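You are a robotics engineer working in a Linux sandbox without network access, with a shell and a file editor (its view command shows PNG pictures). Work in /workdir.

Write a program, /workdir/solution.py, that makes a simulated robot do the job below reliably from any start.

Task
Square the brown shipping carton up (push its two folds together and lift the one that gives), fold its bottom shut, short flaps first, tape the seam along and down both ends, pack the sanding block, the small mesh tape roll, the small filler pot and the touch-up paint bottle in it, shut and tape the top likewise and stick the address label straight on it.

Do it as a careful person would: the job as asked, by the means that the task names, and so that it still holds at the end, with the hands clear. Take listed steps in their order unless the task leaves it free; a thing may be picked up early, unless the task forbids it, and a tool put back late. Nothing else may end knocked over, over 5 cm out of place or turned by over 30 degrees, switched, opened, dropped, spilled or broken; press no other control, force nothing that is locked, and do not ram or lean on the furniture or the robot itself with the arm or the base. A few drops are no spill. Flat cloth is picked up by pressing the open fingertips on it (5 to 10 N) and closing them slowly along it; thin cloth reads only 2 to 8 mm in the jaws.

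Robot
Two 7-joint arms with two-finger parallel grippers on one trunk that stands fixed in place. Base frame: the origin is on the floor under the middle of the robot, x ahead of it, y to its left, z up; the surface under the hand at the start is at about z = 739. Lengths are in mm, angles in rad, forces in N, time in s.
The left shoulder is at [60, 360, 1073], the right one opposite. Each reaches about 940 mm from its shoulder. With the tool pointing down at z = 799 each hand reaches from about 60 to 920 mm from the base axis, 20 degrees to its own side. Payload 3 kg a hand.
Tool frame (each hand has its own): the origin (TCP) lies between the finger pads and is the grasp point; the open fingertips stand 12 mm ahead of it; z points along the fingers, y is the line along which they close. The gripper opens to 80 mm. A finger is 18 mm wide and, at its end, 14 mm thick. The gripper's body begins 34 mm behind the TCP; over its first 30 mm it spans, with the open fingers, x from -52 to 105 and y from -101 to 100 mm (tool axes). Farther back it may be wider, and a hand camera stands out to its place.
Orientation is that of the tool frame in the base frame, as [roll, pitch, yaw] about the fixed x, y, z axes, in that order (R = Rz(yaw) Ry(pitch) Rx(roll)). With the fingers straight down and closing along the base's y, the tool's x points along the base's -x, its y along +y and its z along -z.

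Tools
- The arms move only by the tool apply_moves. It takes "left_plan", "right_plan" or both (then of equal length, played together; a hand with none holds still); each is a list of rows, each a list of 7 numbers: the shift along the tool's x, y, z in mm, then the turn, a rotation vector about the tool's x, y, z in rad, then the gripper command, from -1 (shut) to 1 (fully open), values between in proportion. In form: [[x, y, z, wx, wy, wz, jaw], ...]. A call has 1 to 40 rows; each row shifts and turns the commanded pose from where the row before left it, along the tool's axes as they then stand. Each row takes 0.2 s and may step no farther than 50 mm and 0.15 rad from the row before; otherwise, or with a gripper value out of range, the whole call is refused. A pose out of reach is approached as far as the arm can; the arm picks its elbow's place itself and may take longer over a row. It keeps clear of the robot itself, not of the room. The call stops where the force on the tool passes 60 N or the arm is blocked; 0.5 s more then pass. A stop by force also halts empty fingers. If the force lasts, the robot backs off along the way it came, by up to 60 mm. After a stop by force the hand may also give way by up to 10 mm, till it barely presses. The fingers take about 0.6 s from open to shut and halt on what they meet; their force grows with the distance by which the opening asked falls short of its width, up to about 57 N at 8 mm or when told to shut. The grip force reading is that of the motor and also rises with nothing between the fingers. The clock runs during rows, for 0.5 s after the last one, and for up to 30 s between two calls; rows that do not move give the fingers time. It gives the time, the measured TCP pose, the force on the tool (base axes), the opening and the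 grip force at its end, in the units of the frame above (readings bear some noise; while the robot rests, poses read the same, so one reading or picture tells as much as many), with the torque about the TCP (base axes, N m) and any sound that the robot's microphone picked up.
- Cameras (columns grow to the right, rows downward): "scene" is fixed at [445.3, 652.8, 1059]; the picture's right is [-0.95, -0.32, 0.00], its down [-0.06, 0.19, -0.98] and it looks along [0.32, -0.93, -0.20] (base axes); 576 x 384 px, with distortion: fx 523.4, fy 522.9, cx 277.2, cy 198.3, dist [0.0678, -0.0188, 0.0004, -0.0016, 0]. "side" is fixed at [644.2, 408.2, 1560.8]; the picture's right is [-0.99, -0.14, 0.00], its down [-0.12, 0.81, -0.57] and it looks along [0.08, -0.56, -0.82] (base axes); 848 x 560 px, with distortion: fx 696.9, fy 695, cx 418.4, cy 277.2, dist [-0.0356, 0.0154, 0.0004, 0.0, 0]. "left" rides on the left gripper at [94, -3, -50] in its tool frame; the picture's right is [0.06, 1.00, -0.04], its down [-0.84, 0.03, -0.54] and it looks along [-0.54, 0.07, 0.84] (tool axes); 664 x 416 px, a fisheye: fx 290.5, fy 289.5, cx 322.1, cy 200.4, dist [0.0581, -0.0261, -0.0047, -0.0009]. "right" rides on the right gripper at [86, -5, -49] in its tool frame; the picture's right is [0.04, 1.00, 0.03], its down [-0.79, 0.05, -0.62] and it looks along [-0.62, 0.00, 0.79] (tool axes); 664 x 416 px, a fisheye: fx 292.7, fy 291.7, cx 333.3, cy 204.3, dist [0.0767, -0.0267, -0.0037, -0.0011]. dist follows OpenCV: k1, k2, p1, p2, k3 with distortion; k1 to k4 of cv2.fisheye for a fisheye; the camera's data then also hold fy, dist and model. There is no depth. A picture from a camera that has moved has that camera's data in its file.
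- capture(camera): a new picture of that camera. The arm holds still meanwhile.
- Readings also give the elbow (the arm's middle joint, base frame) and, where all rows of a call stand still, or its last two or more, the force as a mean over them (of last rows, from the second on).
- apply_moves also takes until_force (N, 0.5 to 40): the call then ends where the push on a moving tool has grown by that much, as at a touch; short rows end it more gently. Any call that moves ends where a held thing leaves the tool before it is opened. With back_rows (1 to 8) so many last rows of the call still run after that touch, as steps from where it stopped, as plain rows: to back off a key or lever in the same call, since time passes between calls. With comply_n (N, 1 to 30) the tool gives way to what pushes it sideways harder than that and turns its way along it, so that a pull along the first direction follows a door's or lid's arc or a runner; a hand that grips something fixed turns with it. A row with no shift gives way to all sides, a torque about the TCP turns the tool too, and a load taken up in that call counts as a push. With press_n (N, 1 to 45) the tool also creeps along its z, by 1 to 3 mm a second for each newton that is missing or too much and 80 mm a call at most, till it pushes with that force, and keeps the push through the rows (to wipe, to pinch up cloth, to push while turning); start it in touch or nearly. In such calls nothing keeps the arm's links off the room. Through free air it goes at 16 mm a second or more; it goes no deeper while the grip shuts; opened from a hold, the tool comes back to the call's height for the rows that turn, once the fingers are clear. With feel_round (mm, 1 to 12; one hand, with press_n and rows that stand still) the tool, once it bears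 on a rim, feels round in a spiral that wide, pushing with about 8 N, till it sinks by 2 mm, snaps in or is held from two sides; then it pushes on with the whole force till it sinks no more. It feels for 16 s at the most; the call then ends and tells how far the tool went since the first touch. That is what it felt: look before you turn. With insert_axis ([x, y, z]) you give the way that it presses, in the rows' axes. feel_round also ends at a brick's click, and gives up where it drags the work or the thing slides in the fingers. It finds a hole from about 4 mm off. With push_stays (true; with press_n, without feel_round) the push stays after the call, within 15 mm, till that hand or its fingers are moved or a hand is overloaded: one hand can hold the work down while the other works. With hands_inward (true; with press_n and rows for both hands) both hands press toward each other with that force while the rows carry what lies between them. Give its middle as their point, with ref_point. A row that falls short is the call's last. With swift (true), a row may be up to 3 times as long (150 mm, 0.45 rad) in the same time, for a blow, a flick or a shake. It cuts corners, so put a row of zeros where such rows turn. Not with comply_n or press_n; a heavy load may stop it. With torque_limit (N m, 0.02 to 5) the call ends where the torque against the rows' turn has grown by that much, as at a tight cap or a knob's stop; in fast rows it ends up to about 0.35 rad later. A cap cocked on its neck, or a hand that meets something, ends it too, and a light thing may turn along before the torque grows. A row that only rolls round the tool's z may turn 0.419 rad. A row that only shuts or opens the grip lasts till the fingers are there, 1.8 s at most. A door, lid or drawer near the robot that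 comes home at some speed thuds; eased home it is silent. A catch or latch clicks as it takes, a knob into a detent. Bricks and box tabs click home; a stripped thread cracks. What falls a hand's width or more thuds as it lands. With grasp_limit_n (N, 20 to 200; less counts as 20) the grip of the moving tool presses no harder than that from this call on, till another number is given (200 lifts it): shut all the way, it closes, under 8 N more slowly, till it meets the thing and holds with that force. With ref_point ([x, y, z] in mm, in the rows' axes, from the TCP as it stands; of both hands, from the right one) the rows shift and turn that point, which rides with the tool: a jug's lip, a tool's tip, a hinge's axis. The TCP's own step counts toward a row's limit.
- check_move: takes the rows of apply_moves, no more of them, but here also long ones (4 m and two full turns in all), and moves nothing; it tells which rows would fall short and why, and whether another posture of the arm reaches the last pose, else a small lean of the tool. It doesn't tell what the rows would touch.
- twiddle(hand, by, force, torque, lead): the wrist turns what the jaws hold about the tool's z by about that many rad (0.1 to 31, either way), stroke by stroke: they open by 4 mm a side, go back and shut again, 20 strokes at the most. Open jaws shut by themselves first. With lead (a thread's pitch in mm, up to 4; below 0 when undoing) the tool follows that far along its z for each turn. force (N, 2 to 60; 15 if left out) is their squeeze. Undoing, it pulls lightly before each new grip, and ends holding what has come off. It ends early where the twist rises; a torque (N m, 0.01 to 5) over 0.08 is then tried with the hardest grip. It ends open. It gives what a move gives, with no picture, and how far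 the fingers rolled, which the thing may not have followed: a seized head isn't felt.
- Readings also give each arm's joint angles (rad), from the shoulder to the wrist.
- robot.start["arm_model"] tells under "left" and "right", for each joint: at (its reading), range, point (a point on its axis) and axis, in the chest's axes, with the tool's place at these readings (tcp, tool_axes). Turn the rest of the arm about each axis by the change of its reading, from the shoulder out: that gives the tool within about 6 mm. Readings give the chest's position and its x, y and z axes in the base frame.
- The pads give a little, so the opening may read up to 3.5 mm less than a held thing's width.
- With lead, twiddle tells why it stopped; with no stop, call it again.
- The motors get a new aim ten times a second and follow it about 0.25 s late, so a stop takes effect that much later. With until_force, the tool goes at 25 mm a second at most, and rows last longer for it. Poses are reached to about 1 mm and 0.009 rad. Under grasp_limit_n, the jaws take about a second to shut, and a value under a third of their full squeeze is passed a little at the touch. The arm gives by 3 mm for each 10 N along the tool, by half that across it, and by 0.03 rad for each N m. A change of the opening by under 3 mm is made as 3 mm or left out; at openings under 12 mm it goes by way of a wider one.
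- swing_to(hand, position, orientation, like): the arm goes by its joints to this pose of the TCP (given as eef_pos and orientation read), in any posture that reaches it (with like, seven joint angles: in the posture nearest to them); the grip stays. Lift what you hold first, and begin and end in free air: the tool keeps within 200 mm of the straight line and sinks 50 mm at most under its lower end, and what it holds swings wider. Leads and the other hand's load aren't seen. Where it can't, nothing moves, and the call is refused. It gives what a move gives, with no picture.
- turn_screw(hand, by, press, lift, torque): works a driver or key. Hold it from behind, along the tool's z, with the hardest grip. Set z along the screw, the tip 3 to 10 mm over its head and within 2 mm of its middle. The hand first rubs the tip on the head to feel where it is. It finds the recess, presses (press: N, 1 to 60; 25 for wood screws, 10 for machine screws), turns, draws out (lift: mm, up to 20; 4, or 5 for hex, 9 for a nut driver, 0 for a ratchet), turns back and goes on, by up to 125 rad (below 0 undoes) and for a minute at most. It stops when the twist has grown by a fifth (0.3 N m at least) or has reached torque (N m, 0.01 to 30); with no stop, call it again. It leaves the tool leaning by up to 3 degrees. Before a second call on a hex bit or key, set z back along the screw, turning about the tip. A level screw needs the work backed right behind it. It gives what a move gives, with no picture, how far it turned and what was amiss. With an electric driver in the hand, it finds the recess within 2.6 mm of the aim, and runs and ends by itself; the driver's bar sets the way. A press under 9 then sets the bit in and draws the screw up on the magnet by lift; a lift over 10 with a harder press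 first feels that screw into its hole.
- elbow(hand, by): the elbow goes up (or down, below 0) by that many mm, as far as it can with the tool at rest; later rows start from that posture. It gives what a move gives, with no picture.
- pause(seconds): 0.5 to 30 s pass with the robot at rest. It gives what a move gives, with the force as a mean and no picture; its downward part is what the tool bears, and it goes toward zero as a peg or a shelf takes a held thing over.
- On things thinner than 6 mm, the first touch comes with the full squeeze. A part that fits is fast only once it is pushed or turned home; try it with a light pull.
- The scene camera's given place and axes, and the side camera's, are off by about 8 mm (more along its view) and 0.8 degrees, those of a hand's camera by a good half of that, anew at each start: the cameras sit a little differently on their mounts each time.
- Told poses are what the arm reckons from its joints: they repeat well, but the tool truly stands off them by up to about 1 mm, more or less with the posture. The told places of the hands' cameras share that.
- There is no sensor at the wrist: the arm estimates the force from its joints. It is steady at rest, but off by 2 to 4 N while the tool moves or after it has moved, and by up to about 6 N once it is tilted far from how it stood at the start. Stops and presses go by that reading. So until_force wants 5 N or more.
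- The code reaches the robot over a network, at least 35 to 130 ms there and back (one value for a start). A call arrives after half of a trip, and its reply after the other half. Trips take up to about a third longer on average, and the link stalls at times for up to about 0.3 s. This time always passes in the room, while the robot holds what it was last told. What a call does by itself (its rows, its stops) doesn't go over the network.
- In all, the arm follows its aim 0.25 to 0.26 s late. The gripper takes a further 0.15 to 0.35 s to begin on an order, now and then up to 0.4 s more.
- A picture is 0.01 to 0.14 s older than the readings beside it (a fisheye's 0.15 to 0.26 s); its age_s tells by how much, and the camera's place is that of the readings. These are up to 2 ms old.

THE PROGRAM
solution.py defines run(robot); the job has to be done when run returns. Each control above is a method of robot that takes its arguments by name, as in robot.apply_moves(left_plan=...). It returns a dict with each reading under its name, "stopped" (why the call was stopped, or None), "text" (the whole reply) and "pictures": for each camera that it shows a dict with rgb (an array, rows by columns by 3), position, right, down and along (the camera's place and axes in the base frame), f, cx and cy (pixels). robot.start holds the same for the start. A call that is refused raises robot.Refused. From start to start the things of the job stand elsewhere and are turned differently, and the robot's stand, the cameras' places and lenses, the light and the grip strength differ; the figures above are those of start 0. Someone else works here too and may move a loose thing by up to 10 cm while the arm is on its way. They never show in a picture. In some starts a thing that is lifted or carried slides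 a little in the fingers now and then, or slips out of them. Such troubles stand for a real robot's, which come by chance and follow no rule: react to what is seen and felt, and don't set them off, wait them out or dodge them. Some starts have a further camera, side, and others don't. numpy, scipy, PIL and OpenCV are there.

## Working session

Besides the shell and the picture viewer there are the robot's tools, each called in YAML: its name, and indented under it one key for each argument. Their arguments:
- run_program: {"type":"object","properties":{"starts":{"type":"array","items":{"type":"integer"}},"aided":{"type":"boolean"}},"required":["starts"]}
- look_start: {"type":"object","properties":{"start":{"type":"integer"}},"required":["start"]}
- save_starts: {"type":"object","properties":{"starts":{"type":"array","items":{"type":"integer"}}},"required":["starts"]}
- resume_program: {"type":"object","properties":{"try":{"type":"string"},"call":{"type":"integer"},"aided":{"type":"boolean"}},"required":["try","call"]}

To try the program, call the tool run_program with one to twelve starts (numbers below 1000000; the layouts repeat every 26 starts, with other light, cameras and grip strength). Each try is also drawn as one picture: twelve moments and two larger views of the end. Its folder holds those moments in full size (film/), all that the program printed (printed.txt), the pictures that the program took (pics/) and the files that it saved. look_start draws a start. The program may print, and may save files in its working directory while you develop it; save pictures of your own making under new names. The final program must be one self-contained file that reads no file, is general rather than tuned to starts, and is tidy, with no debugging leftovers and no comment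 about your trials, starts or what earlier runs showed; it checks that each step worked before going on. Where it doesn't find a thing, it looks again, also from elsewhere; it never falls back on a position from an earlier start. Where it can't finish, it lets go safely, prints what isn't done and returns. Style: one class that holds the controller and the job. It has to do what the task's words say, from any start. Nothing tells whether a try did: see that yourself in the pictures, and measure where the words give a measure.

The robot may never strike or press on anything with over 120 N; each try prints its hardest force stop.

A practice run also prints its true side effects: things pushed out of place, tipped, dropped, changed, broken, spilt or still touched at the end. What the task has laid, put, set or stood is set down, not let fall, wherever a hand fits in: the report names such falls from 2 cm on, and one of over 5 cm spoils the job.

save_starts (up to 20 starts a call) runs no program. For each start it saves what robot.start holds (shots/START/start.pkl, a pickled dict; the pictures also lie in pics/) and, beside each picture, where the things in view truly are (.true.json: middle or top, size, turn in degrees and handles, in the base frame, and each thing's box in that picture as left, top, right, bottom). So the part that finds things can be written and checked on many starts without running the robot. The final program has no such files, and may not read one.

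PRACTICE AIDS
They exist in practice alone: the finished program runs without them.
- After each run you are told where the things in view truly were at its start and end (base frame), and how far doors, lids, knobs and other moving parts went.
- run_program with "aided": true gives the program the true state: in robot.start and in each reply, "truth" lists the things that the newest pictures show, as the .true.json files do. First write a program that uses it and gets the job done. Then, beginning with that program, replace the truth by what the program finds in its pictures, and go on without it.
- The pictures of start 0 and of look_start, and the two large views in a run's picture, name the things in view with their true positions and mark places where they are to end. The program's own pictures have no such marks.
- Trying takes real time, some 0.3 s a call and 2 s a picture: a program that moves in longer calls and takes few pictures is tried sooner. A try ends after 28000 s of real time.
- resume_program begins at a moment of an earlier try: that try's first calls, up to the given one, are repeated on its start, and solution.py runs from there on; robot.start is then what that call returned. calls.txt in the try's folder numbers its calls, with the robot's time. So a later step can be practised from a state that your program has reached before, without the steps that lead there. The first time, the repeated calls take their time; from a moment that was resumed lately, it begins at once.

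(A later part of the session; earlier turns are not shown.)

run_program:
  starts: [5203,5207,5209,5211,5214,5216,5217,5219,5221,5222,5223,5225]

```text
start 5203: the program ran to its end; ended at 775 s after 595 calls; force stops 0; side effects: none; picture: runs/099_start5203/film.png
truly, at the start (base frame, mm): brown shipping carton middle [718.0, 0.0, 747.0], turned -106.0 degrees; sanding block middle [834.0, 336.0, 764.0], turned 117.0 degrees; brown shipping carton inside top [675.0, 12.0, 834.0], turned -106.0 degrees; small mesh tape roll middle [851.0, 246.0, 773.0], turned 169.0 degrees; small filler pot middle [743.0, 225.0, 779.0], turned -99.0 degrees; touch-up paint bottle middle [709.0, 293.0, 782.0], turned 180.0 degrees; address label middle [893.0, -265.0, 821.0], turned -109.0 degrees; brown shipping carton back bottom flap middle [581.0, -137.0, 757.0], turned to 0.0 degrees (shut 90.0, open 0.0); brown shipping carton right bottom flap middle [575.0, -172.0, 750.0], turned to -0.0 degrees (shut 90.0, open 0.0); brown shipping carton back wall middle [671.0, -163.0, 757.0], turned to 178.0 degrees (shut 90.0, open 0.0); brown shipping carton back top flap middle [761.0, -189.0, 757.0], turned to 0.0 degrees (shut 90.0, open 0.0); brown shipping carton front bottom flap middle [628.0, 26.0, 747.0], turned to 0.0 degrees (shut 90.0, open 0.0); brown shipping carton left bottom flap middle [641.0, 59.0, 754.0], turned to 0.0 degrees (shut 90.0, open 0.0); brown shipping carton left wall middle [728.0, 34.0, 754.0], turned to 2.0 degrees (shut 90.0, open 0.0); brown shipping carton front top flap middle [808.0, -26.0, 747.0], turned to 0.0 degrees (shut 90.0, open 0.0); brown shipping carton left top flap middle [814.0, 9.0, 754.0],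 turned to 0.0 degrees (shut 90.0, open 0.0)
truly, at the end (base frame, mm): brown shipping carton middle [669.0, 29.0, 798.0], turned -11.0 degrees; sanding block middle [657.0, -21.0, 821.0], turned 169.0 degrees; brown shipping carton inside top [653.0, -56.0, 753.0], turned -11.0 degrees; small mesh tape roll middle [594.0, -77.0, 775.0], turned 126.0 degrees; small filler pot middle [659.0, -23.0, 777.0], turned 41.0 degrees; touch-up paint bottle middle [672.0, -93.0, 782.0], turned 140.0 degrees; address label middle [651.0, -102.0, 850.0], turned -102.0 degrees; brown shipping carton back top flap middle [648.0, -99.0, 848.0], turned to 90.2 degrees (shut 90.0, open 0.0); brown shipping carton left top flap middle [577.0, -40.0, 845.0], turned to 90.0 degrees (shut 90.0, open 0.0); brown shipping carton front top flap middle [661.0, -13.0, 848.0], turned to 90.2 degrees (shut 90.0, open 0.0); brown shipping carton back wall middle [639.0, -142.0, 798.0], turned to 91.2 degrees (shut 90.0, open 0.0); brown shipping carton left wall middle [535.0, -33.0, 798.0], turned to 88.8 degrees (shut 90.0, open 0.0); brown shipping carton left bottom flap middle [577.0, -40.0, 751.0], turned to 89.7 degrees (shut 90.0, open 0.0); brown shipping carton back bottom flap middle [648.0, -99.0, 747.0], turned to 90.0 degrees (shut 90.0, open 0.0); brown shipping carton right wall middle [774.0, -80.0, 798.0], turned to 88.8 degrees (shut 90.0, open 0.0); brown shipping carton front bottom flap middle [661.0, -13.0, 747.0], turned to 90.0 degrees (shut 90.0, open 0.0)
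truly, parts that move: brown shipping carton back bottom flap turns from 90 (shut) to 0 (open) degrees: 0 at the start, -0.2 to 90.3 on the way, 90 at the end; brown shipping carton right bottom flap turns from 90 (shut) to 0 (open) degrees: -0 at the start, -0 to 92.4 on the way, 89.7 at the end; brown shipping carton back wall turns from 90 (shut) to 0 (open) degrees: 178 at the start, 89.5 to 178 on the way, 91.2 at the end; brown shipping carton back top flap turns from 90 (shut) to 0 (open) degrees: 0 at the start, 0 to 90.3 on the way, 90.2 at the end; brown shipping carton front bottom flap turns from 90 (shut) to 0 (open) degrees: 0 at the start, -4.2 to 90.3 on the way, 90 at the end; brown shipping carton left bottom flap turns from 90 (shut) to 0 (open) degrees: 0 at the start, 0 to 95.6 on the way, 89.7 at the end; brown shipping carton left wall turns from 90 (shut) to 0 (open) degrees: 2 at the start, 2 to 90.5 on the way, 88.8 at the end; brown shipping carton front top flap turns from 90 (shut) to 0 (open) degrees: 0 at the start, -0.3 to 90.3 on the way, 90.2 at the end
The label sits 3 mm from the middle of the flap, turned by 0.2 degrees.
The carton is packed, taped and labelled.

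start 5207: the program ran to its end; ended at 731 s after 579 calls; force stops 0; side effects: none; picture: runs/099_start5207/film.png
truly, at the start (base frame, mm): brown shipping carton middle [716.0, -37.0, 740.0], turned -80.0 degrees; sanding block middle [647.0, 234.0, 759.0], turned 127.0 degrees; brown shipping carton inside top [672.0, -44.0, 827.0], turned -80.0 degrees; small mesh tape roll middle [752.0, 324.0, 768.0], turned -20.0 degrees; small filler pot middle [765.0, 240.0, 773.0], turned 167.0 degrees; touch-up paint bottle middle [612.0, 323.0, 774.0], turned 98.0 degrees; address label middle [955.0, -223.0, 814.0], turned -77.0 degrees; brown shipping carton back bottom flap middle [652.0, -220.0, 750.0], turned to 0.0 degrees (shut 90.0, open 0.0); brown shipping carton front bottom flap middle [623.0, -53.0, 740.0], turned to 0.0 degrees (shut 90.0, open 0.0); brown shipping carton left bottom flap middle [621.0, -17.0, 747.0], turned to 0.0 degrees (shut 90.0, open 0.0); touch-up goods board middle [690.0, 279.0, 745.0], turned -84.0 degrees; brown shipping carton right bottom flap middle [662.0, -254.0, 743.0], turned to -0.0 degrees (shut 90.0, open 0.0); brown shipping carton back wall middle [745.0, -204.0, 750.0], turned to 178.0 degrees (shut 90.0, open 0.0); brown shipping carton left wall middle [710.0, -2.0, 747.0], turned to 2.0 degrees (shut 90.0, open 0.0); brown shipping carton right wall middle [751.0, -239.0, 743.0], turned to 2.0 degrees (shut 90.0, open 0.0)
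truly, at the end (base frame, mm): brown shipping carton middle [668.0, -31.0, 791.0], turned -12.0 degrees; sanding block middle [662.0, -81.0, 812.0], turned -11.0 degrees; brown shipping carton inside top [650.0, -116.0, 746.0], turned -12.0 degrees; small mesh tape roll middle [590.0, -138.0, 768.0], turned -57.0 degrees; small filler pot middle [658.0, -85.0, 770.0], turned -54.0 degrees; touch-up paint bottle middle [674.0, -152.0, 774.0], turned 58.0 degrees; address label middle [642.0, -158.0, 844.0], turned -102.0 degrees; brown shipping carton back top flap middle [648.0, -160.0, 842.0], turned to 90.3 degrees (shut 90.0, open 0.0); brown shipping carton left top flap middle [577.0, -99.0, 838.0], turned to 90.0 degrees (shut 90.0, open 0.0); brown shipping carton front top flap middle [659.0, -73.0, 842.0], turned to 90.2 degrees (shut 90.0, open 0.0); brown shipping carton back wall middle [639.0, -202.0, 791.0], turned to 92.3 degrees (shut 90.0, open 0.0); brown shipping carton left wall middle [534.0, -92.0, 791.0], turned to 87.7 degrees (shut 90.0, open 0.0); brown shipping carton left bottom flap middle [577.0, -99.0, 744.0], turned to 89.7 degrees (shut 90.0, open 0.0); brown shipping carton back bottom flap middle [648.0, -160.0, 740.0], turned to 90.0 degrees (shut 90.0, open 0.0); brown shipping carton front bottom flap middle [659.0, -73.0, 740.0], turned to 90.0 degrees (shut 90.0, open 0.0); brown shipping carton right wall middle [773.0, -141.0, 791.0], turned to 87.7 degrees (shut 90.0, open 0.0)
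truly, parts that move: brown shipping carton back bottom flap turns from 90 (shut) to 0 (open) degrees: 0 at the start, -0.1 to 90.3 on the way, 90 at the end; brown shipping carton front bottom flap turns from 90 (shut) to 0 (open) degrees: 0 at the start, -3.9 to 90.3 on the way, 90 at the end; brown shipping carton left bottom flap turns from 90 (shut) to 0 (open) degrees: 0 at the start, 0 to 95.6 on the way, 89.7 at the end; brown shipping carton right bottom flap turns from 90 (shut) to 0 (open) degrees: -0 at the start, -0 to 92.1 on the way, 89.7 at the end; brown shipping carton back wall turns from 90 (shut) to 0 (open) degrees: 178 at the start, 90.3 to 178 on the way, 92.3 at the end; brown shipping carton left wall turns from 90 (shut) to 0 (open) degrees: 2 at the start, 2 to 89.7 on the way, 87.7 at the end; brown shipping carton right wall turns from 90 (shut) to 0 (open) degrees: 2 at the start, 2 to 89.7 on the way, 87.7 at the end; brown shipping carton left top flap turns from 90 (shut) to 0 (open) degrees: 0 at the start, 0 to 91 on the way, 90 at the end
The label sits 6 mm from the middle of the flap, turned by 0.1 degrees.
The carton is packed, taped and labelled.

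start 5209: the program ran to its end; ended at 744 s after 629 calls; force stops 0; side effects: none; picture: runs/099_start5209/film.png
truly, at the start (base frame, mm): brown shipping carton middle [683.0, -114.0, 733.0], turned -114.0 degrees; sanding block middle [761.0, 168.0, 750.0], turned 162.0 degrees; brown shipping carton inside top [642.0, -96.0, 820.0], turned -114.0 degrees; small mesh tape roll middle [798.0, 283.0, 761.0], turned -73.0 degrees; small filler pot middle [718.0, 332.0, 763.0], turned -121.0 degrees; touch-up paint bottle middle [697.0, 201.0, 769.0], turned -43.0 degrees; address label middle [868.0, -306.0, 806.0], turned -107.0 degrees; brown shipping carton back bottom flap middle [529.0, -232.0, 743.0], turned to 0.0 degrees (shut 90.0, open 0.0); brown shipping carton right bottom flap middle [518.0, -266.0, 736.0], turned to -0.0 degrees (shut 90.0, open 0.0); brown shipping carton back wall middle [615.0, -269.0, 743.0], turned to 178.0 degrees (shut 90.0, open 0.0); touch-up goods board middle [742.0, 225.0, 737.0], turned -17.0 degrees; brown shipping carton front bottom flap middle [597.0, -76.0, 733.0], turned to 0.0 degrees (shut 90.0, open 0.0); brown shipping carton left bottom flap middle [615.0, -46.0, 740.0], turned to 0.0 degrees (shut 90.0, open 0.0); brown shipping carton back top flap middle [701.0, -307.0, 743.0], turned to 0.0 degrees (shut 90.0, open 0.0); brown shipping carton left wall middle [697.0, -82.0, 740.0], turned to 2.0 degrees (shut 90.0, open 0.0); brown shipping carton front top flap middle [769.0, -152.0, 733.0], turned to 0.0 degrees (shut 90.0, open 0.0)
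truly, at the end (base frame, mm): brown shipping carton middle [662.0, -18.0, 783.0], turned -10.0 degrees; sanding block middle [649.0, -71.0, 805.0], turned -8.0 degrees; brown shipping carton inside top [646.0, -103.0, 739.0], turned -10.0 degrees; small mesh tape roll middle [591.0, -131.0, 763.0], turned -114.0 degrees; small filler pot middle [653.0, -72.0, 761.0], turned 19.0 degrees; touch-up paint bottle middle [670.0, -142.0, 769.0], turned -80.0 degrees; address label middle [643.0, -146.0, 836.0], turned -101.0 degrees; brown shipping carton back top flap middle [645.0, -147.0, 834.0], turned to 90.2 degrees (shut 90.0, open 0.0); brown shipping carton left top flap middle [572.0, -88.0, 830.0], turned to 90.0 degrees (shut 90.0, open 0.0); brown shipping carton front top flap middle [654.0, -61.0, 834.0], turned to 90.2 degrees (shut 90.0, open 0.0); brown shipping carton back wall middle [637.0, -190.0, 783.0], turned to 92.3 degrees (shut 90.0, open 0.0); brown shipping carton left wall middle [529.0, -82.0, 783.0], turned to 87.7 degrees (shut 90.0, open 0.0); brown shipping carton left bottom flap middle [572.0, -88.0, 737.0], turned to 89.7 degrees (shut 90.0, open 0.0); brown shipping carton back bottom flap middle [645.0, -147.0, 733.0], turned to 90.0 degrees (shut 90.0, open 0.0); brown shipping carton right wall middle [769.0, -126.0, 783.0], turned to 87.7 degrees (shut 90.0, open 0.0); brown shipping carton front bottom flap middle [654.0, -61.0, 733.0], turned to 90.0 degrees (shut 90.0, open 0.0)
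truly, parts that move: brown shipping carton back bottom flap turns from 90 (shut) to 0 (open) degrees: 0 at the start, -0.1 to 90.3 on the way, 90 at the end; brown shipping carton right bottom flap turns from 90 (shut) to 0 (open) degrees: -0 at the start, -0 to 92.3 on the way, 89.7 at the end; brown shipping carton back wall turns from 90 (shut) to 0 (open) degrees: 178 at the start, 88.9 to 178 on the way, 92.3 at the end; brown shipping carton front bottom flap turns from 90 (shut) to 0 (open) degrees: 0 at the start, -3.8 to 90.3 on the way, 90 at the end; brown shipping carton left bottom flap turns from 90 (shut) to 0 (open) degrees: 0 at the start, 0 to 95.7 on the way, 89.7 at the end; brown shipping carton back top flap turns from 90 (shut) to 0 (open) degrees: 0 at the start, 0 to 90.3 on the way, 90.2 at the end; brown shipping carton left wall turns from 90 (shut) to 0 (open) degrees: 2 at the start, 2 to 91.1 on the way, 87.7 at the end; brown shipping carton front top flap turns from 90 (shut) to 0 (open) degrees: 0 at the start, -0.2 to 90.3 on the way, 90.2 at the end
The label sits 3 mm from the middle of the flap, turned by 0.3 degrees.
The carton is packed, taped and labelled.

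start 5211: the program ran to its end; ended at 848 s after 683 calls; force stops 0; side effects: none; picture: runs/099_start5211/film.png
truly, at the start (base frame, mm): brown shipping carton middle [745.0, -183.0, 748.0], turned -131.0 degrees; sanding block middle [701.0, 80.0, 764.0], turned 71.0 degrees; brown shipping carton inside top [711.0, -154.0, 835.0], turned -131.0 degrees; small mesh tape roll middle [849.0, 84.0, 775.0], turned 29.0 degrees; small filler pot middle [739.0, 137.0, 778.0], turned -75.0 degrees; touch-up paint bottle middle [822.0, 8.0, 785.0], turned 43.0 degrees; address label middle [867.0, -390.0, 821.0], turned -104.0 degrees; brown shipping carton right bottom flap middle [542.0, -279.0, 751.0], turned to -0.0 degrees (shut 90.0, open 0.0); brown shipping carton back bottom flap middle [563.0, -250.0, 758.0], turned to 0.0 degrees (shut 90.0, open 0.0); touch-up goods board middle [777.0, 78.0, 752.0], turned -122.0 degrees; brown shipping carton back wall middle [633.0, -311.0, 758.0], turned to 178.0 degrees (shut 90.0, open 0.0); brown shipping carton right top flap middle [678.0, -397.0, 751.0], turned to -0.0 degrees (shut 90.0, open 0.0); brown shipping carton back top flap middle [704.0, -373.0, 758.0], turned to 0.0 degrees (shut 90.0, open 0.0); brown shipping carton left bottom flap middle [700.0, -97.0, 755.0], turned to 0.0 degrees (shut 90.0, open 0.0); brown shipping carton front bottom flap middle [674.0, -121.0, 748.0], turned to 0.0 degrees (shut 90.0, open 0.0)
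truly, at the end (base frame, mm): brown shipping carton middle [650.0, -52.0, 799.0], turned -11.0 degrees; sanding block middle [641.0, -102.0, 821.0], turned 168.0 degrees; brown shipping carton inside top [633.0, -137.0, 754.0], turned -11.0 degrees; small mesh tape roll middle [571.0, -160.0, 776.0], turned -85.0 degrees; small filler pot middle [640.0, -104.0, 776.0], turned 93.0 degrees; touch-up paint bottle middle [653.0, -174.0, 785.0], turned 9.0 degrees; address label middle [631.0, -184.0, 851.0], turned -102.0 degrees; brown shipping carton back top flap middle [629.0, -181.0, 849.0], turned to 90.2 degrees (shut 90.0, open 0.0); brown shipping carton left top flap middle [558.0, -121.0, 845.0], turned to 90.0 degrees (shut 90.0, open 0.0); brown shipping carton front top flap middle [642.0, -95.0, 849.0], turned to 90.2 degrees (shut 90.0, open 0.0); brown shipping carton right top flap middle [712.0, -154.0, 845.0], turned to 90.0 degrees (shut 90.0, open 0.0); brown shipping carton back wall middle [621.0, -223.0, 799.0], turned to 91.6 degrees (shut 90.0, open 0.0); brown shipping carton left wall middle [516.0, -114.0, 799.0], turned to 88.4 degrees (shut 90.0, open 0.0); brown shipping carton left bottom flap middle [558.0, -121.0, 752.0], turned to 89.7 degrees (shut 90.0, open 0.0); brown shipping carton back bottom flap middle [629.0, -181.0, 748.0], turned to 90.0 degrees (shut 90.0, open 0.0); brown shipping carton front bottom flap middle [642.0, -95.0, 748.0], turned to 90.0 degrees (shut 90.0, open 0.0)
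truly, parts that move: brown shipping carton right bottom flap turns from 90 (shut) to 0 (open) degrees: -0 at the start, -0 to 91.9 on the way, 89.7 at the end; brown shipping carton back bottom flap turns from 90 (shut) to 0 (open) degrees: 0 at the start, 0 to 90.3 on the way, 90 at the end; brown shipping carton back wall turns from 90 (shut) to 0 (open) degrees: 178 at the start, 89.8 to 178 on the way, 91.6 at the end; brown shipping carton right top flap turns from 90 (shut) to 0 (open) degrees: -0 at the start, -0 to 90.6 on the way, 90 at the end; brown shipping carton back top flap turns from 90 (shut) to 0 (open) degrees: 0 at the start, 0 to 90.3 on the way, 90.2 at the end; brown shipping carton left bottom flap turns from 90 (shut) to 0 (open) degrees: 0 at the start, 0 to 98.4 on the way, 89.7 at the end; brown shipping carton front bottom flap turns from 90 (shut) to 0 (open) degrees: 0 at the start, -5.1 to 90.3 on the way, 90 at the end; brown shipping carton right wall turns from 90 (shut) to 0 (open) degrees: 2 at the start, 2 to 90.3 on the way, 88.4 at the end
Trying again: something is in the way beside the roll.
The label sits 4 mm from the middle of the flap, turned by 0.6 degrees.
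The carton is packed, taped and labelled.

start 5214: the program ran to its end; ended at 697 s after 577 calls; force stops 0; side effects: none; picture: runs/099_start5214/film.png
truly, at the start (base frame, mm): brown shipping carton middle [657.0, -124.0, 736.0], turned -101.0 degrees; sanding block middle [775.0, 234.0, 753.0], turned -93.0 degrees; brown shipping carton inside top [613.0, -116.0, 823.0], turned -101.0 degrees; small mesh tape roll middle [643.0, 142.0, 764.0], turned -66.0 degrees; small filler pot middle [802.0, 132.0, 765.0], turned 49.0 degrees; touch-up paint bottle middle [632.0, 212.0, 772.0], turned 169.0 degrees; address label middle [891.0, -381.0, 810.0], turned -97.0 degrees; brown shipping carton back bottom flap middle [533.0, -273.0, 746.0], turned to 0.0 degrees (shut 90.0, open 0.0); brown shipping carton right bottom flap middle [530.0, -308.0, 739.0], turned to -0.0 degrees (shut 90.0, open 0.0); brown shipping carton back wall middle [625.0, -291.0, 746.0], turned to 178.0 degrees (shut 90.0, open 0.0); brown shipping carton front bottom flap middle [565.0, -106.0, 736.0], turned to 0.0 degrees (shut 90.0, open 0.0); brown shipping carton left bottom flap middle [575.0, -73.0, 743.0], turned to 0.0 degrees (shut 90.0, open 0.0); brown shipping carton left wall middle [664.0, -89.0, 743.0], turned to 2.0 degrees (shut 90.0, open 0.0); brown shipping carton back top flap middle [717.0, -308.0, 746.0], turned to 0.0 degrees (shut 90.0, open 0.0); brown shipping carton front top flap middle [749.0, -141.0, 736.0], turned to 0.0 degrees (shut 90.0, open 0.0); brown shipping carton left top flap middle [752.0, -106.0, 743.0], turned to 0.0 degrees (shut 90.0, open 0.0)
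truly, at the end (base frame, mm): brown shipping carton middle [659.0, -37.0, 787.0], turned -11.0 degrees; sanding block middle [650.0, -88.0, 805.0], turned -10.0 degrees; brown shipping carton inside top [643.0, -122.0, 742.0], turned -11.0 degrees; small mesh tape roll middle [581.0, -144.0, 764.0], turned -111.0 degrees; small filler pot middle [651.0, -91.0, 762.0], turned -169.0 degrees; touch-up paint bottle middle [664.0, -159.0, 772.0], turned 132.0 degrees; address label middle [634.0, -168.0, 839.0], turned -101.0 degrees; brown shipping carton back top flap middle [642.0, -166.0, 837.0], turned to 90.3 degrees (shut 90.0, open 0.0); brown shipping carton left top flap middle [569.0, -107.0, 834.0], turned to 90.0 degrees (shut 90.0, open 0.0); brown shipping carton front top flap middle [651.0, -80.0, 837.0], turned to 90.2 degrees (shut 90.0, open 0.0); brown shipping carton back wall middle [634.0, -209.0, 787.0], turned to 92.3 degrees (shut 90.0, open 0.0); brown shipping carton left wall middle [527.0, -101.0, 787.0], turned to 87.7 degrees (shut 90.0, open 0.0); brown shipping carton left bottom flap middle [569.0, -107.0, 740.0], turned to 89.7 degrees (shut 90.0, open 0.0); brown shipping carton back bottom flap middle [642.0, -166.0, 736.0], turned to 90.0 degrees (shut 90.0, open 0.0); brown shipping carton right wall middle [766.0, -145.0, 787.0], turned to 87.7 degrees (shut 90.0, open 0.0); brown shipping carton front bottom flap middle [651.0, -80.0, 736.0], turned to 90.0 degrees (shut 90.0, open 0.0)
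truly, parts that move: brown shipping carton back bottom flap turns from 90 (shut) to 0 (open) degrees: 0 at the start, -0.2 to 90.3 on the way, 90 at the end; brown shipping carton right bottom flap turns from 90 (shut) to 0 (open) degrees: -0 at the start, -0 to 92.8 on the way, 89.7 at the end; brown shipping carton back wall turns from 90 (shut) to 0 (open) degrees: 178 at the start, 88.5 to 178 on the way, 92.3 at the end; brown shipping carton front bottom flap turns from 90 (shut) to 0 (open) degrees: 0 at the start, -4.1 to 90.3 on the way, 90 at the end; brown shipping carton left bottom flap turns from 90 (shut) to 0 (open) degrees: 0 at the start, 0 to 96.6 on the way, 89.7 at the end; brown shipping carton left wall turns from 90 (shut) to 0 (open) degrees: 2 at the start, 2 to 91.5 on the way, 87.7 at the end; brown shipping carton back top flap turns from 90 (shut) to 0 (open) degrees: 0 at the start, -0.1 to 90.3 on the way, 90.3 at the end; brown shipping carton front top flap turns from 90 (shut) to 0 (open) degrees: 0 at the start, -0.1 to 90.3 on the way, 90.2 at the end
The label sits 5 mm from the middle of the flap, turned by 0.1 degrees.
The carton is packed, taped and labelled.

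start 5216: the program ran to its end; ended at 795 s after 639 calls; force stops 0; side effects: none; picture: runs/099_start5216/film.png
truly, at the start (base frame, mm): brown shipping carton middle [743.0, 10.0, 742.0], turned -110.0 degrees; sanding block middle [780.0, 343.0, 758.0], turned -92.0 degrees; brown shipping carton inside top [701.0, 25.0, 828.0], turned -110.0 degrees; small mesh tape roll middle [607.0, 277.0, 770.0], turned 98.0 degrees; small filler pot middle [737.0, 245.0, 770.0], turned 93.0 degrees; touch-up paint bottle middle [637.0, 363.0, 777.0], turned -168.0 degrees; address label middle [893.0, -174.0, 815.0], turned -81.0 degrees; brown shipping carton back bottom flap middle [597.0, -119.0, 751.0], turned to 0.0 degrees (shut 90.0, open 0.0); brown shipping carton right bottom flap middle [589.0, -153.0, 745.0], turned to -0.0 degrees (shut 90.0, open 0.0); brown shipping carton back wall middle [686.0, -150.0, 751.0], turned to 178.0 degrees (shut 90.0, open 0.0); touch-up goods board middle [703.0, 314.0, 745.0], turned 82.0 degrees; brown shipping carton right wall middle [674.0, -183.0, 745.0], turned to 2.0 degrees (shut 90.0, open 0.0); brown shipping carton back top flap middle [774.0, -182.0, 751.0], turned to 0.0 degrees (shut 90.0, open 0.0); brown shipping carton right top flap middle [759.0, -214.0, 745.0], turned to -0.0 degrees (shut 90.0, open 0.0); brown shipping carton front bottom flap middle [655.0, 41.0, 742.0], turned to 0.0 degrees (shut 90.0, open 0.0); red tape gun middle [731.0, -381.0, 769.0], turned -8.0 degrees
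truly, at the end (base frame, mm): brown shipping carton middle [672.0, 46.0, 792.0], turned -10.0 degrees; sanding block middle [663.0, -5.0, 805.0], turned -9.0 degrees; brown shipping carton inside top [657.0, -40.0, 748.0], turned -10.0 degrees; small mesh tape roll middle [598.0, -66.0, 771.0], turned 61.0 degrees; small filler pot middle [662.0, -5.0, 768.0], turned -126.0 degrees; touch-up paint bottle middle [677.0, -77.0, 777.0], turned 160.0 degrees; address label middle [658.0, -87.0, 845.0], turned -99.0 degrees; brown shipping carton back top flap middle [655.0, -84.0, 843.0], turned to 90.2 degrees (shut 90.0, open 0.0); brown shipping carton left top flap middle [582.0, -26.0, 839.0], turned to 90.0 degrees (shut 90.0, open 0.0); brown shipping carton front top flap middle [664.0, 3.0, 843.0], turned to 90.2 degrees (shut 90.0, open 0.0); brown shipping carton right top flap middle [737.0, -55.0, 839.0], turned to 90.0 degrees (shut 90.0, open 0.0); brown shipping carton back wall middle [648.0, -126.0, 792.0], turned to 91.8 degrees (shut 90.0, open 0.0); brown shipping carton left wall middle [539.0, -20.0, 792.0], turned to 88.2 degrees (shut 90.0, open 0.0); brown shipping carton left bottom flap middle [582.0, -26.0, 745.0], turned to 89.7 degrees (shut 90.0, open 0.0); brown shipping carton back bottom flap middle [655.0, -84.0, 742.0], turned to 90.0 degrees (shut 90.0, open 0.0); brown shipping carton right wall middle [780.0, -61.0, 792.0], turned to 88.2 degrees (shut 90.0, open 0.0)
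truly, parts that move: brown shipping carton back bottom flap turns from 90 (shut) to 0 (open) degrees: 0 at the start, -0.2 to 90.3 on the way, 90 at the end; brown shipping carton right bottom flap turns from 90 (shut) to 0 (open) degrees: -0 at the start, -0 to 93 on the way, 89.7 at the end; brown shipping carton back wall turns from 90 (shut) to 0 (open) degrees: 178 at the start, 89.7 to 178 on the way, 91.8 at the end; brown shipping carton right wall turns from 90 (shut) to 0 (open) degrees: 2 at the start, 2 to 90.3 on the way, 88.2 at the end; brown shipping carton back top flap turns from 90 (shut) to 0 (open) degrees: 0 at the start, 0 to 90.3 on the way, 90.2 at the end; brown shipping carton right top flap turns from 90 (shut) to 0 (open) degrees: -0 at the start, -0 to 91 on the way, 90 at the end; brown shipping carton front bottom flap turns from 90 (shut) to 0 (open) degrees: 0 at the start, -4.3 to 90.3 on the way, 90 at the end; brown shipping carton left bottom flap turns from 90 (shut) to 0 (open) degrees: 0 at the start, 0 to 96.9 on the way, 89.7 at the end
Trying again: stopped in row 4 (left hand): the held thing left the tool; the commanded pose is now the measured one.
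The label sits 6 mm from the middle of the flap, turned by 0.5 degrees.
The carton is packed, taped and labelled.

start 5217: the program ran to its end; ended at 939 s after 754 calls; force stops 0; side effects: none; picture: runs/099_start5217/film.png
truly, at the start (base frame, mm): brown shipping carton middle [711.0, -7.0, 737.0], turned -103.0 degrees; sanding block middle [757.0, 222.0, 753.0], turned 111.0 degrees; brown shipping carton inside top [667.0, 3.0, 823.0], turned -103.0 degrees; small mesh tape roll middle [735.0, 311.0, 766.0], turned 48.0 degrees; small filler pot middle [864.0, 313.0, 766.0], turned -50.0 degrees; touch-up paint bottle middle [889.0, 202.0, 774.0], turned 58.0 degrees; address label middle [946.0, -207.0, 810.0], turned -76.0 degrees; brown shipping carton back bottom flap middle [582.0, -152.0, 746.0], turned to 0.0 degrees (shut 90.0, open 0.0); brown shipping carton right bottom flap middle [578.0, -187.0, 740.0], turned to -0.0 degrees (shut 90.0, open 0.0); brown shipping carton back wall middle [673.0, -172.0, 746.0], turned to 178.0 degrees (shut 90.0, open 0.0); brown shipping carton right wall middle [666.0, -207.0, 740.0], turned to 2.0 degrees (shut 90.0, open 0.0); touch-up goods board middle [801.0, 268.0, 741.0], turned -97.0 degrees; brown shipping carton right top flap middle [753.0, -226.0, 740.0], turned to -0.0 degrees (shut 90.0, open 0.0); brown shipping carton back top flap middle [765.0, -193.0, 746.0], turned to 0.0 degrees (shut 90.0, open 0.0); brown shipping carton front bottom flap middle [619.0, 14.0, 737.0], turned to 0.0 degrees (shut 90.0, open 0.0); brown shipping carton left bottom flap middle [631.0, 47.0, 744.0], turned to 0.0 degrees (shut 90.0, open 0.0)
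truly, at the end (base frame, mm): brown shipping carton middle [665.0, -12.0, 787.0], turned -8.0 degrees; sanding block middle [658.0, -66.0, 809.0], turned 172.0 degrees; brown shipping carton inside top [654.0, -98.0, 743.0], turned -8.0 degrees; small mesh tape roll middle [596.0, -129.0, 768.0], turned 9.0 degrees; small filler pot middle [659.0, -61.0, 764.0], turned 72.0 degrees; touch-up paint bottle middle [676.0, -129.0, 774.0], turned -13.0 degrees; address label middle [652.0, -141.0, 840.0], turned -98.0 degrees; brown shipping carton back top flap middle [654.0, -143.0, 838.0], turned to 90.2 degrees (shut 90.0, open 0.0); brown shipping carton left top flap middle [579.0, -87.0, 834.0], turned to 89.9 degrees (shut 90.0, open 0.0); brown shipping carton front top flap middle [660.0, -55.0, 838.0], turned to 90.2 degrees (shut 90.0, open 0.0); brown shipping carton back wall middle [649.0, -185.0, 787.0], turned to 92.3 degrees (shut 90.0, open 0.0); brown shipping carton left wall middle [536.0, -83.0, 787.0], turned to 87.7 degrees (shut 90.0, open 0.0); brown shipping carton left bottom flap middle [579.0, -87.0, 740.0], turned to 89.7 degrees (shut 90.0, open 0.0); brown shipping carton back bottom flap middle [654.0, -143.0, 737.0], turned to 90.0 degrees (shut 90.0, open 0.0); brown shipping carton right wall middle [778.0, -115.0, 787.0], turned to 87.7 degrees (shut 90.0, open 0.0); brown shipping carton front bottom flap middle [660.0, -55.0, 737.0], turned to 90.0 degrees (shut 90.0, open 0.0)
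truly, parts that move: brown shipping carton back bottom flap turns from 90 (shut) to 0 (open) degrees: 0 at the start, -0.1 to 90.3 on the way, 90 at the end; brown shipping carton right bottom flap turns from 90 (shut) to 0 (open) degrees: -0 at the start, -0 to 91.7 on the way, 89.7 at the end; brown shipping carton back wall turns from 90 (shut) to 0 (open) degrees: 178 at the start, 90.1 to 178 on the way, 92.3 at the end; brown shipping carton right wall turns from 90 (shut) to 0 (open) degrees: 2 at the start, 2 to 89.9 on the way, 87.7 at the end; brown shipping carton right top flap turns from 90 (shut) to 0 (open) degrees: -0 at the start, -0 to 90 on the way, 89.9 at the end; brown shipping carton back top flap turns from 90 (shut) to 0 (open) degrees: 0 at the start, 0 to 90.3 on the way, 90.2 at the end; brown shipping carton front bottom flap turns from 90 (shut) to 0 (open) degrees: 0 at the start, -3.9 to 90.3 on the way, 90 at the end; brown shipping carton left bottom flap turns from 90 (shut) to 0 (open) degrees: 0 at the start, 0 to 97 on the way, 89.7 at the end
Trying again: the tape gun has moved in the fingers.
Trying again: stopped in row 4 (left hand): the held thing left the tool; the commanded pose is now the measured one.
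Trying again: the tape gun has moved in the fingers.
The label sits 4 mm from the middle of the flap, turned by 0.1 degrees.
The carton is packed, taped and labelled.

start 5219: the program ran to its end; ended at 775 s after 597 calls; force stops 0; side effects: none; picture: runs/099_start5219/film.png
truly, at the start (base frame, mm): brown shipping carton middle [722.0, 4.0, 738.0], turned -83.0 degrees; sanding block middle [776.0, 405.0, 755.0], turned -63.0 degrees; brown shipping carton inside top [678.0, -1.0, 825.0], turned -83.0 degrees; small mesh tape roll middle [651.0, 426.0, 768.0], turned 174.0 degrees; small filler pot middle [631.0, 309.0, 768.0], turned -177.0 degrees; touch-up paint bottle middle [807.0, 314.0, 772.0], turned 88.0 degrees; address label middle [922.0, -178.0, 812.0], turned -82.0 degrees; brown shipping carton back bottom flap middle [648.0, -175.0, 748.0], turned to 0.0 degrees (shut 90.0, open 0.0); brown shipping carton front bottom flap middle [629.0, -7.0, 738.0], turned to 0.0 degrees (shut 90.0, open 0.0); brown shipping carton left bottom flap middle [629.0, 29.0, 745.0], turned to 0.0 degrees (shut 90.0, open 0.0); brown shipping carton right bottom flap middle [656.0, -210.0, 741.0], turned to -0.0 degrees (shut 90.0, open 0.0); brown shipping carton back wall middle [742.0, -165.0, 748.0], turned to 178.0 degrees (shut 90.0, open 0.0); touch-up goods board middle [730.0, 378.0, 743.0], turned 93.0 degrees; brown shipping carton left wall middle [718.0, 39.0, 745.0], turned to 2.0 degrees (shut 90.0, open 0.0); brown shipping carton right wall middle [746.0, -200.0, 741.0], turned to 2.0 degrees (shut 90.0, open 0.0); brown shipping carton back top flap middle [835.0, -154.0, 748.0], turned to 0.0 degrees (shut 90.0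, open 0.0)
truly, at the end (base frame, mm): brown shipping carton middle [677.0, 39.0, 789.0], turned -12.0 degrees; sanding block middle [666.0, -14.0, 807.0], turned -11.0 degrees; brown shipping carton inside top [660.0, -46.0, 745.0], turned -12.0 degrees; small mesh tape roll middle [600.0, -69.0, 770.0], turned 132.0 degrees; small filler pot middle [667.0, -13.0, 765.0], turned -37.0 degrees; touch-up paint bottle middle [680.0, -84.0, 772.0], turned 49.0 degrees; address label middle [654.0, -87.0, 842.0], turned -102.0 degrees; brown shipping carton back top flap middle [657.0, -90.0, 840.0], turned to 90.2 degrees (shut 90.0, open 0.0); brown shipping carton left top flap middle [586.0, -29.0, 836.0], turned to 90.0 degrees (shut 90.0, open 0.0); brown shipping carton front top flap middle [668.0, -3.0, 840.0], turned to 90.2 degrees (shut 90.0, open 0.0); brown shipping carton back wall middle [648.0, -132.0, 789.0], turned to 92.1 degrees (shut 90.0, open 0.0); brown shipping carton left wall middle [543.0, -22.0, 789.0], turned to 87.9 degrees (shut 90.0, open 0.0); brown shipping carton left bottom flap middle [586.0, -29.0, 742.0], turned to 89.7 degrees (shut 90.0, open 0.0); brown shipping carton back bottom flap middle [657.0, -90.0, 738.0], turned to 90.0 degrees (shut 90.0, open 0.0); brown shipping carton front bottom flap middle [668.0, -3.0, 738.0], turned to 90.0 degrees (shut 90.0, open 0.0); touch-up goods board middle [730.0, 378.0, 743.0], turned 93.0 degrees
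truly, parts that move: brown shipping carton back bottom flap turns from 90 (shut) to 0 (open) degrees: 0 at the start, -0.1 to 90.3 on the way, 90 at the end; brown shipping carton front bottom flap turns from 90 (shut) to 0 (open) degrees: 0 at the start, -3.8 to 90.3 on the way, 90 at the end; brown shipping carton left bottom flap turns from 90 (shut) to 0 (open) degrees: 0 at the start, 0 to 97.9 on the way, 89.7 at the end; brown shipping carton right bottom flap turns from 90 (shut) to 0 (open) degrees: -0 at the start, -0 to 90.9 on the way, 89.7 at the end; brown shipping carton back wall turns from 90 (shut) to 0 (open) degrees: 178 at the start, 88.6 to 178 on the way, 92.1 at the end; brown shipping carton left wall turns from 90 (shut) to 0 (open) degrees: 2 at the start, 2 to 91.5 on the way, 87.9 at the end; brown shipping carton right wall turns from 90 (shut) to 0 (open) degrees: 2 at the start, 2 to 91.5 on the way, 87.9 at the end; brown shipping carton back top flap turns from 90 (shut) to 0 (open) degrees: 0 at the start, 0 to 90.3 on the way, 90.2 at the end
The label sits 2 mm from the middle of the flap, turned by 0.2 degrees.
The carton is packed, taped and labelled.

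start 5221: the program ran to its end; ended at 784 s after 595 calls; force stops 0; side effects: none; picture: runs/099_start5221/film.png
truly, at the start (base frame, mm): brown shipping carton middle [740.0, -149.0, 748.0], turned -97.0 degrees; sanding block middle [682.0, 169.0, 764.0], turned 70.0 degrees; brown shipping carton inside top [696.0, -144.0, 835.0], turned -97.0 degrees; small mesh tape roll middle [691.0, 239.0, 777.0], turned 136.0 degrees; small filler pot middle [862.0, 217.0, 778.0], turned -11.0 degrees; touch-up paint bottle middle [837.0, 111.0, 784.0], turned -83.0 degrees; address label middle [938.0, -299.0, 821.0], turned -108.0 degrees; brown shipping carton back bottom flap middle [627.0, -306.0, 758.0], turned to 0.0 degrees (shut 90.0, open 0.0); brown shipping carton front bottom flap middle [647.0, -138.0, 748.0], turned to 0.0 degrees (shut 90.0, open 0.0); brown shipping carton left bottom flap middle [655.0, -103.0, 755.0], turned to 0.0 degrees (shut 90.0, open 0.0); brown shipping carton right bottom flap middle [626.0, -342.0, 751.0], turned to -0.0 degrees (shut 90.0, open 0.0); brown shipping carton back wall middle [720.0, -318.0, 758.0], turned to 178.0 degrees (shut 90.0, open 0.0); touch-up goods board middle [756.0, 185.0, 752.0], turned -103.0 degrees; brown shipping carton left wall middle [745.0, -114.0, 755.0], turned to 2.0 degrees (shut 90.0, open 0.0); brown shipping carton right wall middle [716.0, -353.0, 751.0], turned to 2.0 degrees (shut 90.0, open 0.0)
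truly, at the end (base frame, mm): brown shipping carton middle [656.0, 1.0, 798.0], turned -10.0 degrees; sanding block middle [643.0, -50.0, 819.0], turned 170.0 degrees; brown shipping carton inside top [640.0, -85.0, 754.0], turned -10.0 degrees; small mesh tape roll middle [583.0, -111.0, 778.0], turned 94.0 degrees; small filler pot middle [645.0, -51.0, 776.0], turned 131.0 degrees; touch-up paint bottle middle [662.0, -119.0, 784.0], turned -121.0 degrees; address label middle [642.0, -129.0, 851.0], turned -101.0 degrees; brown shipping carton back top flap middle [638.0, -128.0, 849.0], turned to 90.2 degrees (shut 90.0, open 0.0); brown shipping carton left top flap middle [566.0, -70.0, 845.0], turned to 90.0 degrees (shut 90.0, open 0.0); brown shipping carton front top flap middle [648.0, -42.0, 849.0], turned to 90.2 degrees (shut 90.0, open 0.0); brown shipping carton right top flap middle [720.0, -101.0, 845.0], turned to 90.0 degrees (shut 90.0, open 0.0); brown shipping carton back wall middle [630.0, -171.0, 798.0], turned to 91.9 degrees (shut 90.0, open 0.0); brown shipping carton left wall middle [523.0, -63.0, 798.0], turned to 88.1 degrees (shut 90.0, open 0.0); brown shipping carton left bottom flap middle [566.0, -70.0, 752.0], turned to 89.7 degrees (shut 90.0, open 0.0); brown shipping carton back bottom flap middle [638.0, -128.0, 748.0], turned to 90.0 degrees (shut 90.0, open 0.0); brown shipping carton right wall middle [763.0, -107.0, 799.0], turned to 88.1 degrees (shut 90.0, open 0.0)
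truly, parts that move: brown shipping carton back bottom flap turns from 90 (shut) to 0 (open) degrees: 0 at the start, -0.3 to 90.3 on the way, 90 at the end; brown shipping carton front bottom flap turns from 90 (shut) to 0 (open) degrees: 0 at the start, -5.7 to 90.3 on the way, 90 at the end; brown shipping carton left bottom flap turns from 90 (shut) to 0 (open) degrees: 0 at the start, 0 to 97.4 on the way, 89.7 at the end; brown shipping carton right bottom flap turns from 90 (shut) to 0 (open) degrees: -0 at the start, -0 to 93 on the way, 89.7 at the end; brown shipping carton back wall turns from 90 (shut) to 0 (open) degrees: 178 at the start, 88.6 to 178 on the way, 91.9 at the end; brown shipping carton left wall turns from 90 (shut) to 0 (open) degrees: 2 at the start, 2 to 91.4 on the way, 88.1 at the end; brown shipping carton right wall turns from 90 (shut) to 0 (open) degrees: 2 at the start, 2 to 91.4 on the way, 88.1 at the end; brown shipping carton right top flap turns from 90 (shut) to 0 (open) degrees: -0 at the start, -4.8 to 90.8 on the way, 90 at the end
The label sits 5 mm from the middle of the flap, turned by 0.4 degrees.
The carton is packed, taped and labelled.

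start 5222: the program ran to its end; ended at 791 s after 628 calls; force stops 0; side effects: none; picture: runs/099_start5222/film.png
truly, at the start (base frame, mm): brown shipping carton middle [712.0, 29.0, 741.0], turned -107.0 degrees; sanding block middle [842.0, 295.0, 757.0], turned -114.0 degrees; brown shipping carton inside top [669.0, 42.0, 828.0], turned -107.0 degrees; small mesh tape roll middle [814.0, 224.0, 768.0], turned -129.0 degrees; small filler pot middle [696.0, 340.0, 772.0], turned 12.0 degrees; touch-up paint bottle middle [680.0, 246.0, 776.0], turned 91.0 degrees; address label middle [919.0, -196.0, 814.0], turned -94.0 degrees; brown shipping carton back bottom flap middle [573.0, -107.0, 751.0], turned to 0.0 degrees (shut 90.0, open 0.0); brown shipping carton right bottom flap middle [567.0, -141.0, 744.0], turned to -0.0 degrees (shut 90.0, open 0.0); brown shipping carton back wall middle [663.0, -134.0, 751.0], turned to 178.0 degrees (shut 90.0, open 0.0); brown shipping carton back top flap middle [753.0, -161.0, 751.0], turned to 0.0 degrees (shut 90.0, open 0.0); brown shipping carton front bottom flap middle [622.0, 56.0, 741.0], turned to 0.0 degrees (shut 90.0, open 0.0); brown shipping carton left bottom flap middle [636.0, 88.0, 748.0], turned to 0.0 degrees (shut 90.0, open 0.0); brown shipping carton left wall middle [722.0, 62.0, 748.0], turned to 2.0 degrees (shut 90.0, open 0.0); red tape gun middle [752.0, -389.0, 768.0], turned 47.0 degrees; brown shipping carton front top flap middle [802.0, 2.0, 741.0], turned to 0.0 degrees (shut 90.0, open 0.0)
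truly, at the end (base frame, mm): brown shipping carton middle [671.0, 57.0, 791.0], turned -10.0 degrees; sanding block middle [662.0, 5.0, 813.0], turned -11.0 degrees; small mesh tape roll middle [600.0, -51.0, 770.0], turned -148.0 degrees; small filler pot middle [662.0, 4.0, 770.0], turned 152.0 degrees; touch-up paint bottle middle [676.0, -65.0, 776.0], turned 51.0 degrees; address label middle [655.0, -74.0, 844.0], turned -100.0 degrees; brown shipping carton back top flap middle [654.0, -73.0, 842.0], turned to 90.2 degrees (shut 90.0, open 0.0); brown shipping carton left top flap middle [582.0, -14.0, 838.0], turned to 90.0 degrees (shut 90.0, open 0.0); brown shipping carton front top flap middle [664.0, 14.0, 842.0], turned to 90.2 degrees (shut 90.0, open 0.0); brown shipping carton back wall middle [646.0, -115.0, 792.0], turned to 92.3 degrees (shut 90.0, open 0.0); brown shipping carton left wall middle [539.0, -7.0, 792.0], turned to 87.7 degrees (shut 90.0, open 0.0); brown shipping carton back bottom flap middle [654.0, -73.0, 741.0], turned to 90.0 degrees (shut 90.0, open 0.0); brown shipping carton left bottom flap middle [582.0, -14.0, 745.0], turned to 89.7 degrees (shut 90.0, open 0.0); brown shipping carton right wall middle [779.0, -51.0, 792.0], turned to 87.7 degrees (shut 90.0, open 0.0); brown shipping carton front bottom flap middle [664.0, 14.0, 741.0], turned to 90.0 degrees (shut 90.0, open 0.0); touch-up goods board middle [762.0, 267.0, 745.0], turned 74.0 degrees
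truly, parts that move: brown shipping carton back bottom flap turns from 90 (shut) to 0 (open) degrees: 0 at the start, 0 to 90.3 on the way, 90 at the end; brown shipping carton right bottom flap turns from 90 (shut) to 0 (open) degrees: -0 at the start, -0 to 92.9 on the way, 89.7 at the end; brown shipping carton back wall turns from 90 (shut) to 0 (open) degrees: 178 at the start, 89 to 178 on the way, 92.3 at the end; brown shipping carton back top flap turns from 90 (shut) to 0 (open) degrees: 0 at the start, 0 to 90.3 on the way, 90.2 at the end; brown shipping carton front bottom flap turns from 90 (shut) to 0 (open) degrees: 0 at the start, -4.2 to 90.3 on the way, 90 at the end; brown shipping carton left bottom flap turns from 90 (shut) to 0 (open) degrees: 0 at the start, 0 to 94 on the way, 89.7 at the end; brown shipping carton left wall turns from 90 (shut) to 0 (open) degrees: 2 at the start, 2 to 91 on the way, 87.7 at the end; brown shipping carton front top flap turns from 90 (shut) to 0 (open) degrees: 0 at the start, 0 to 90.3 on the way, 90.2 at the end
Trying again: the roll is not where it was.
The label sits 1 mm from the middle of the flap, turned by 0.4 degrees.
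The carton is packed, taped and labelled.

start 5223: the program ran to its end; ended at 329 s after 268 calls; force stops 6, the hardest at 96 N; side effects: owner gun is still touched; picture: runs/099_start5223/film.png
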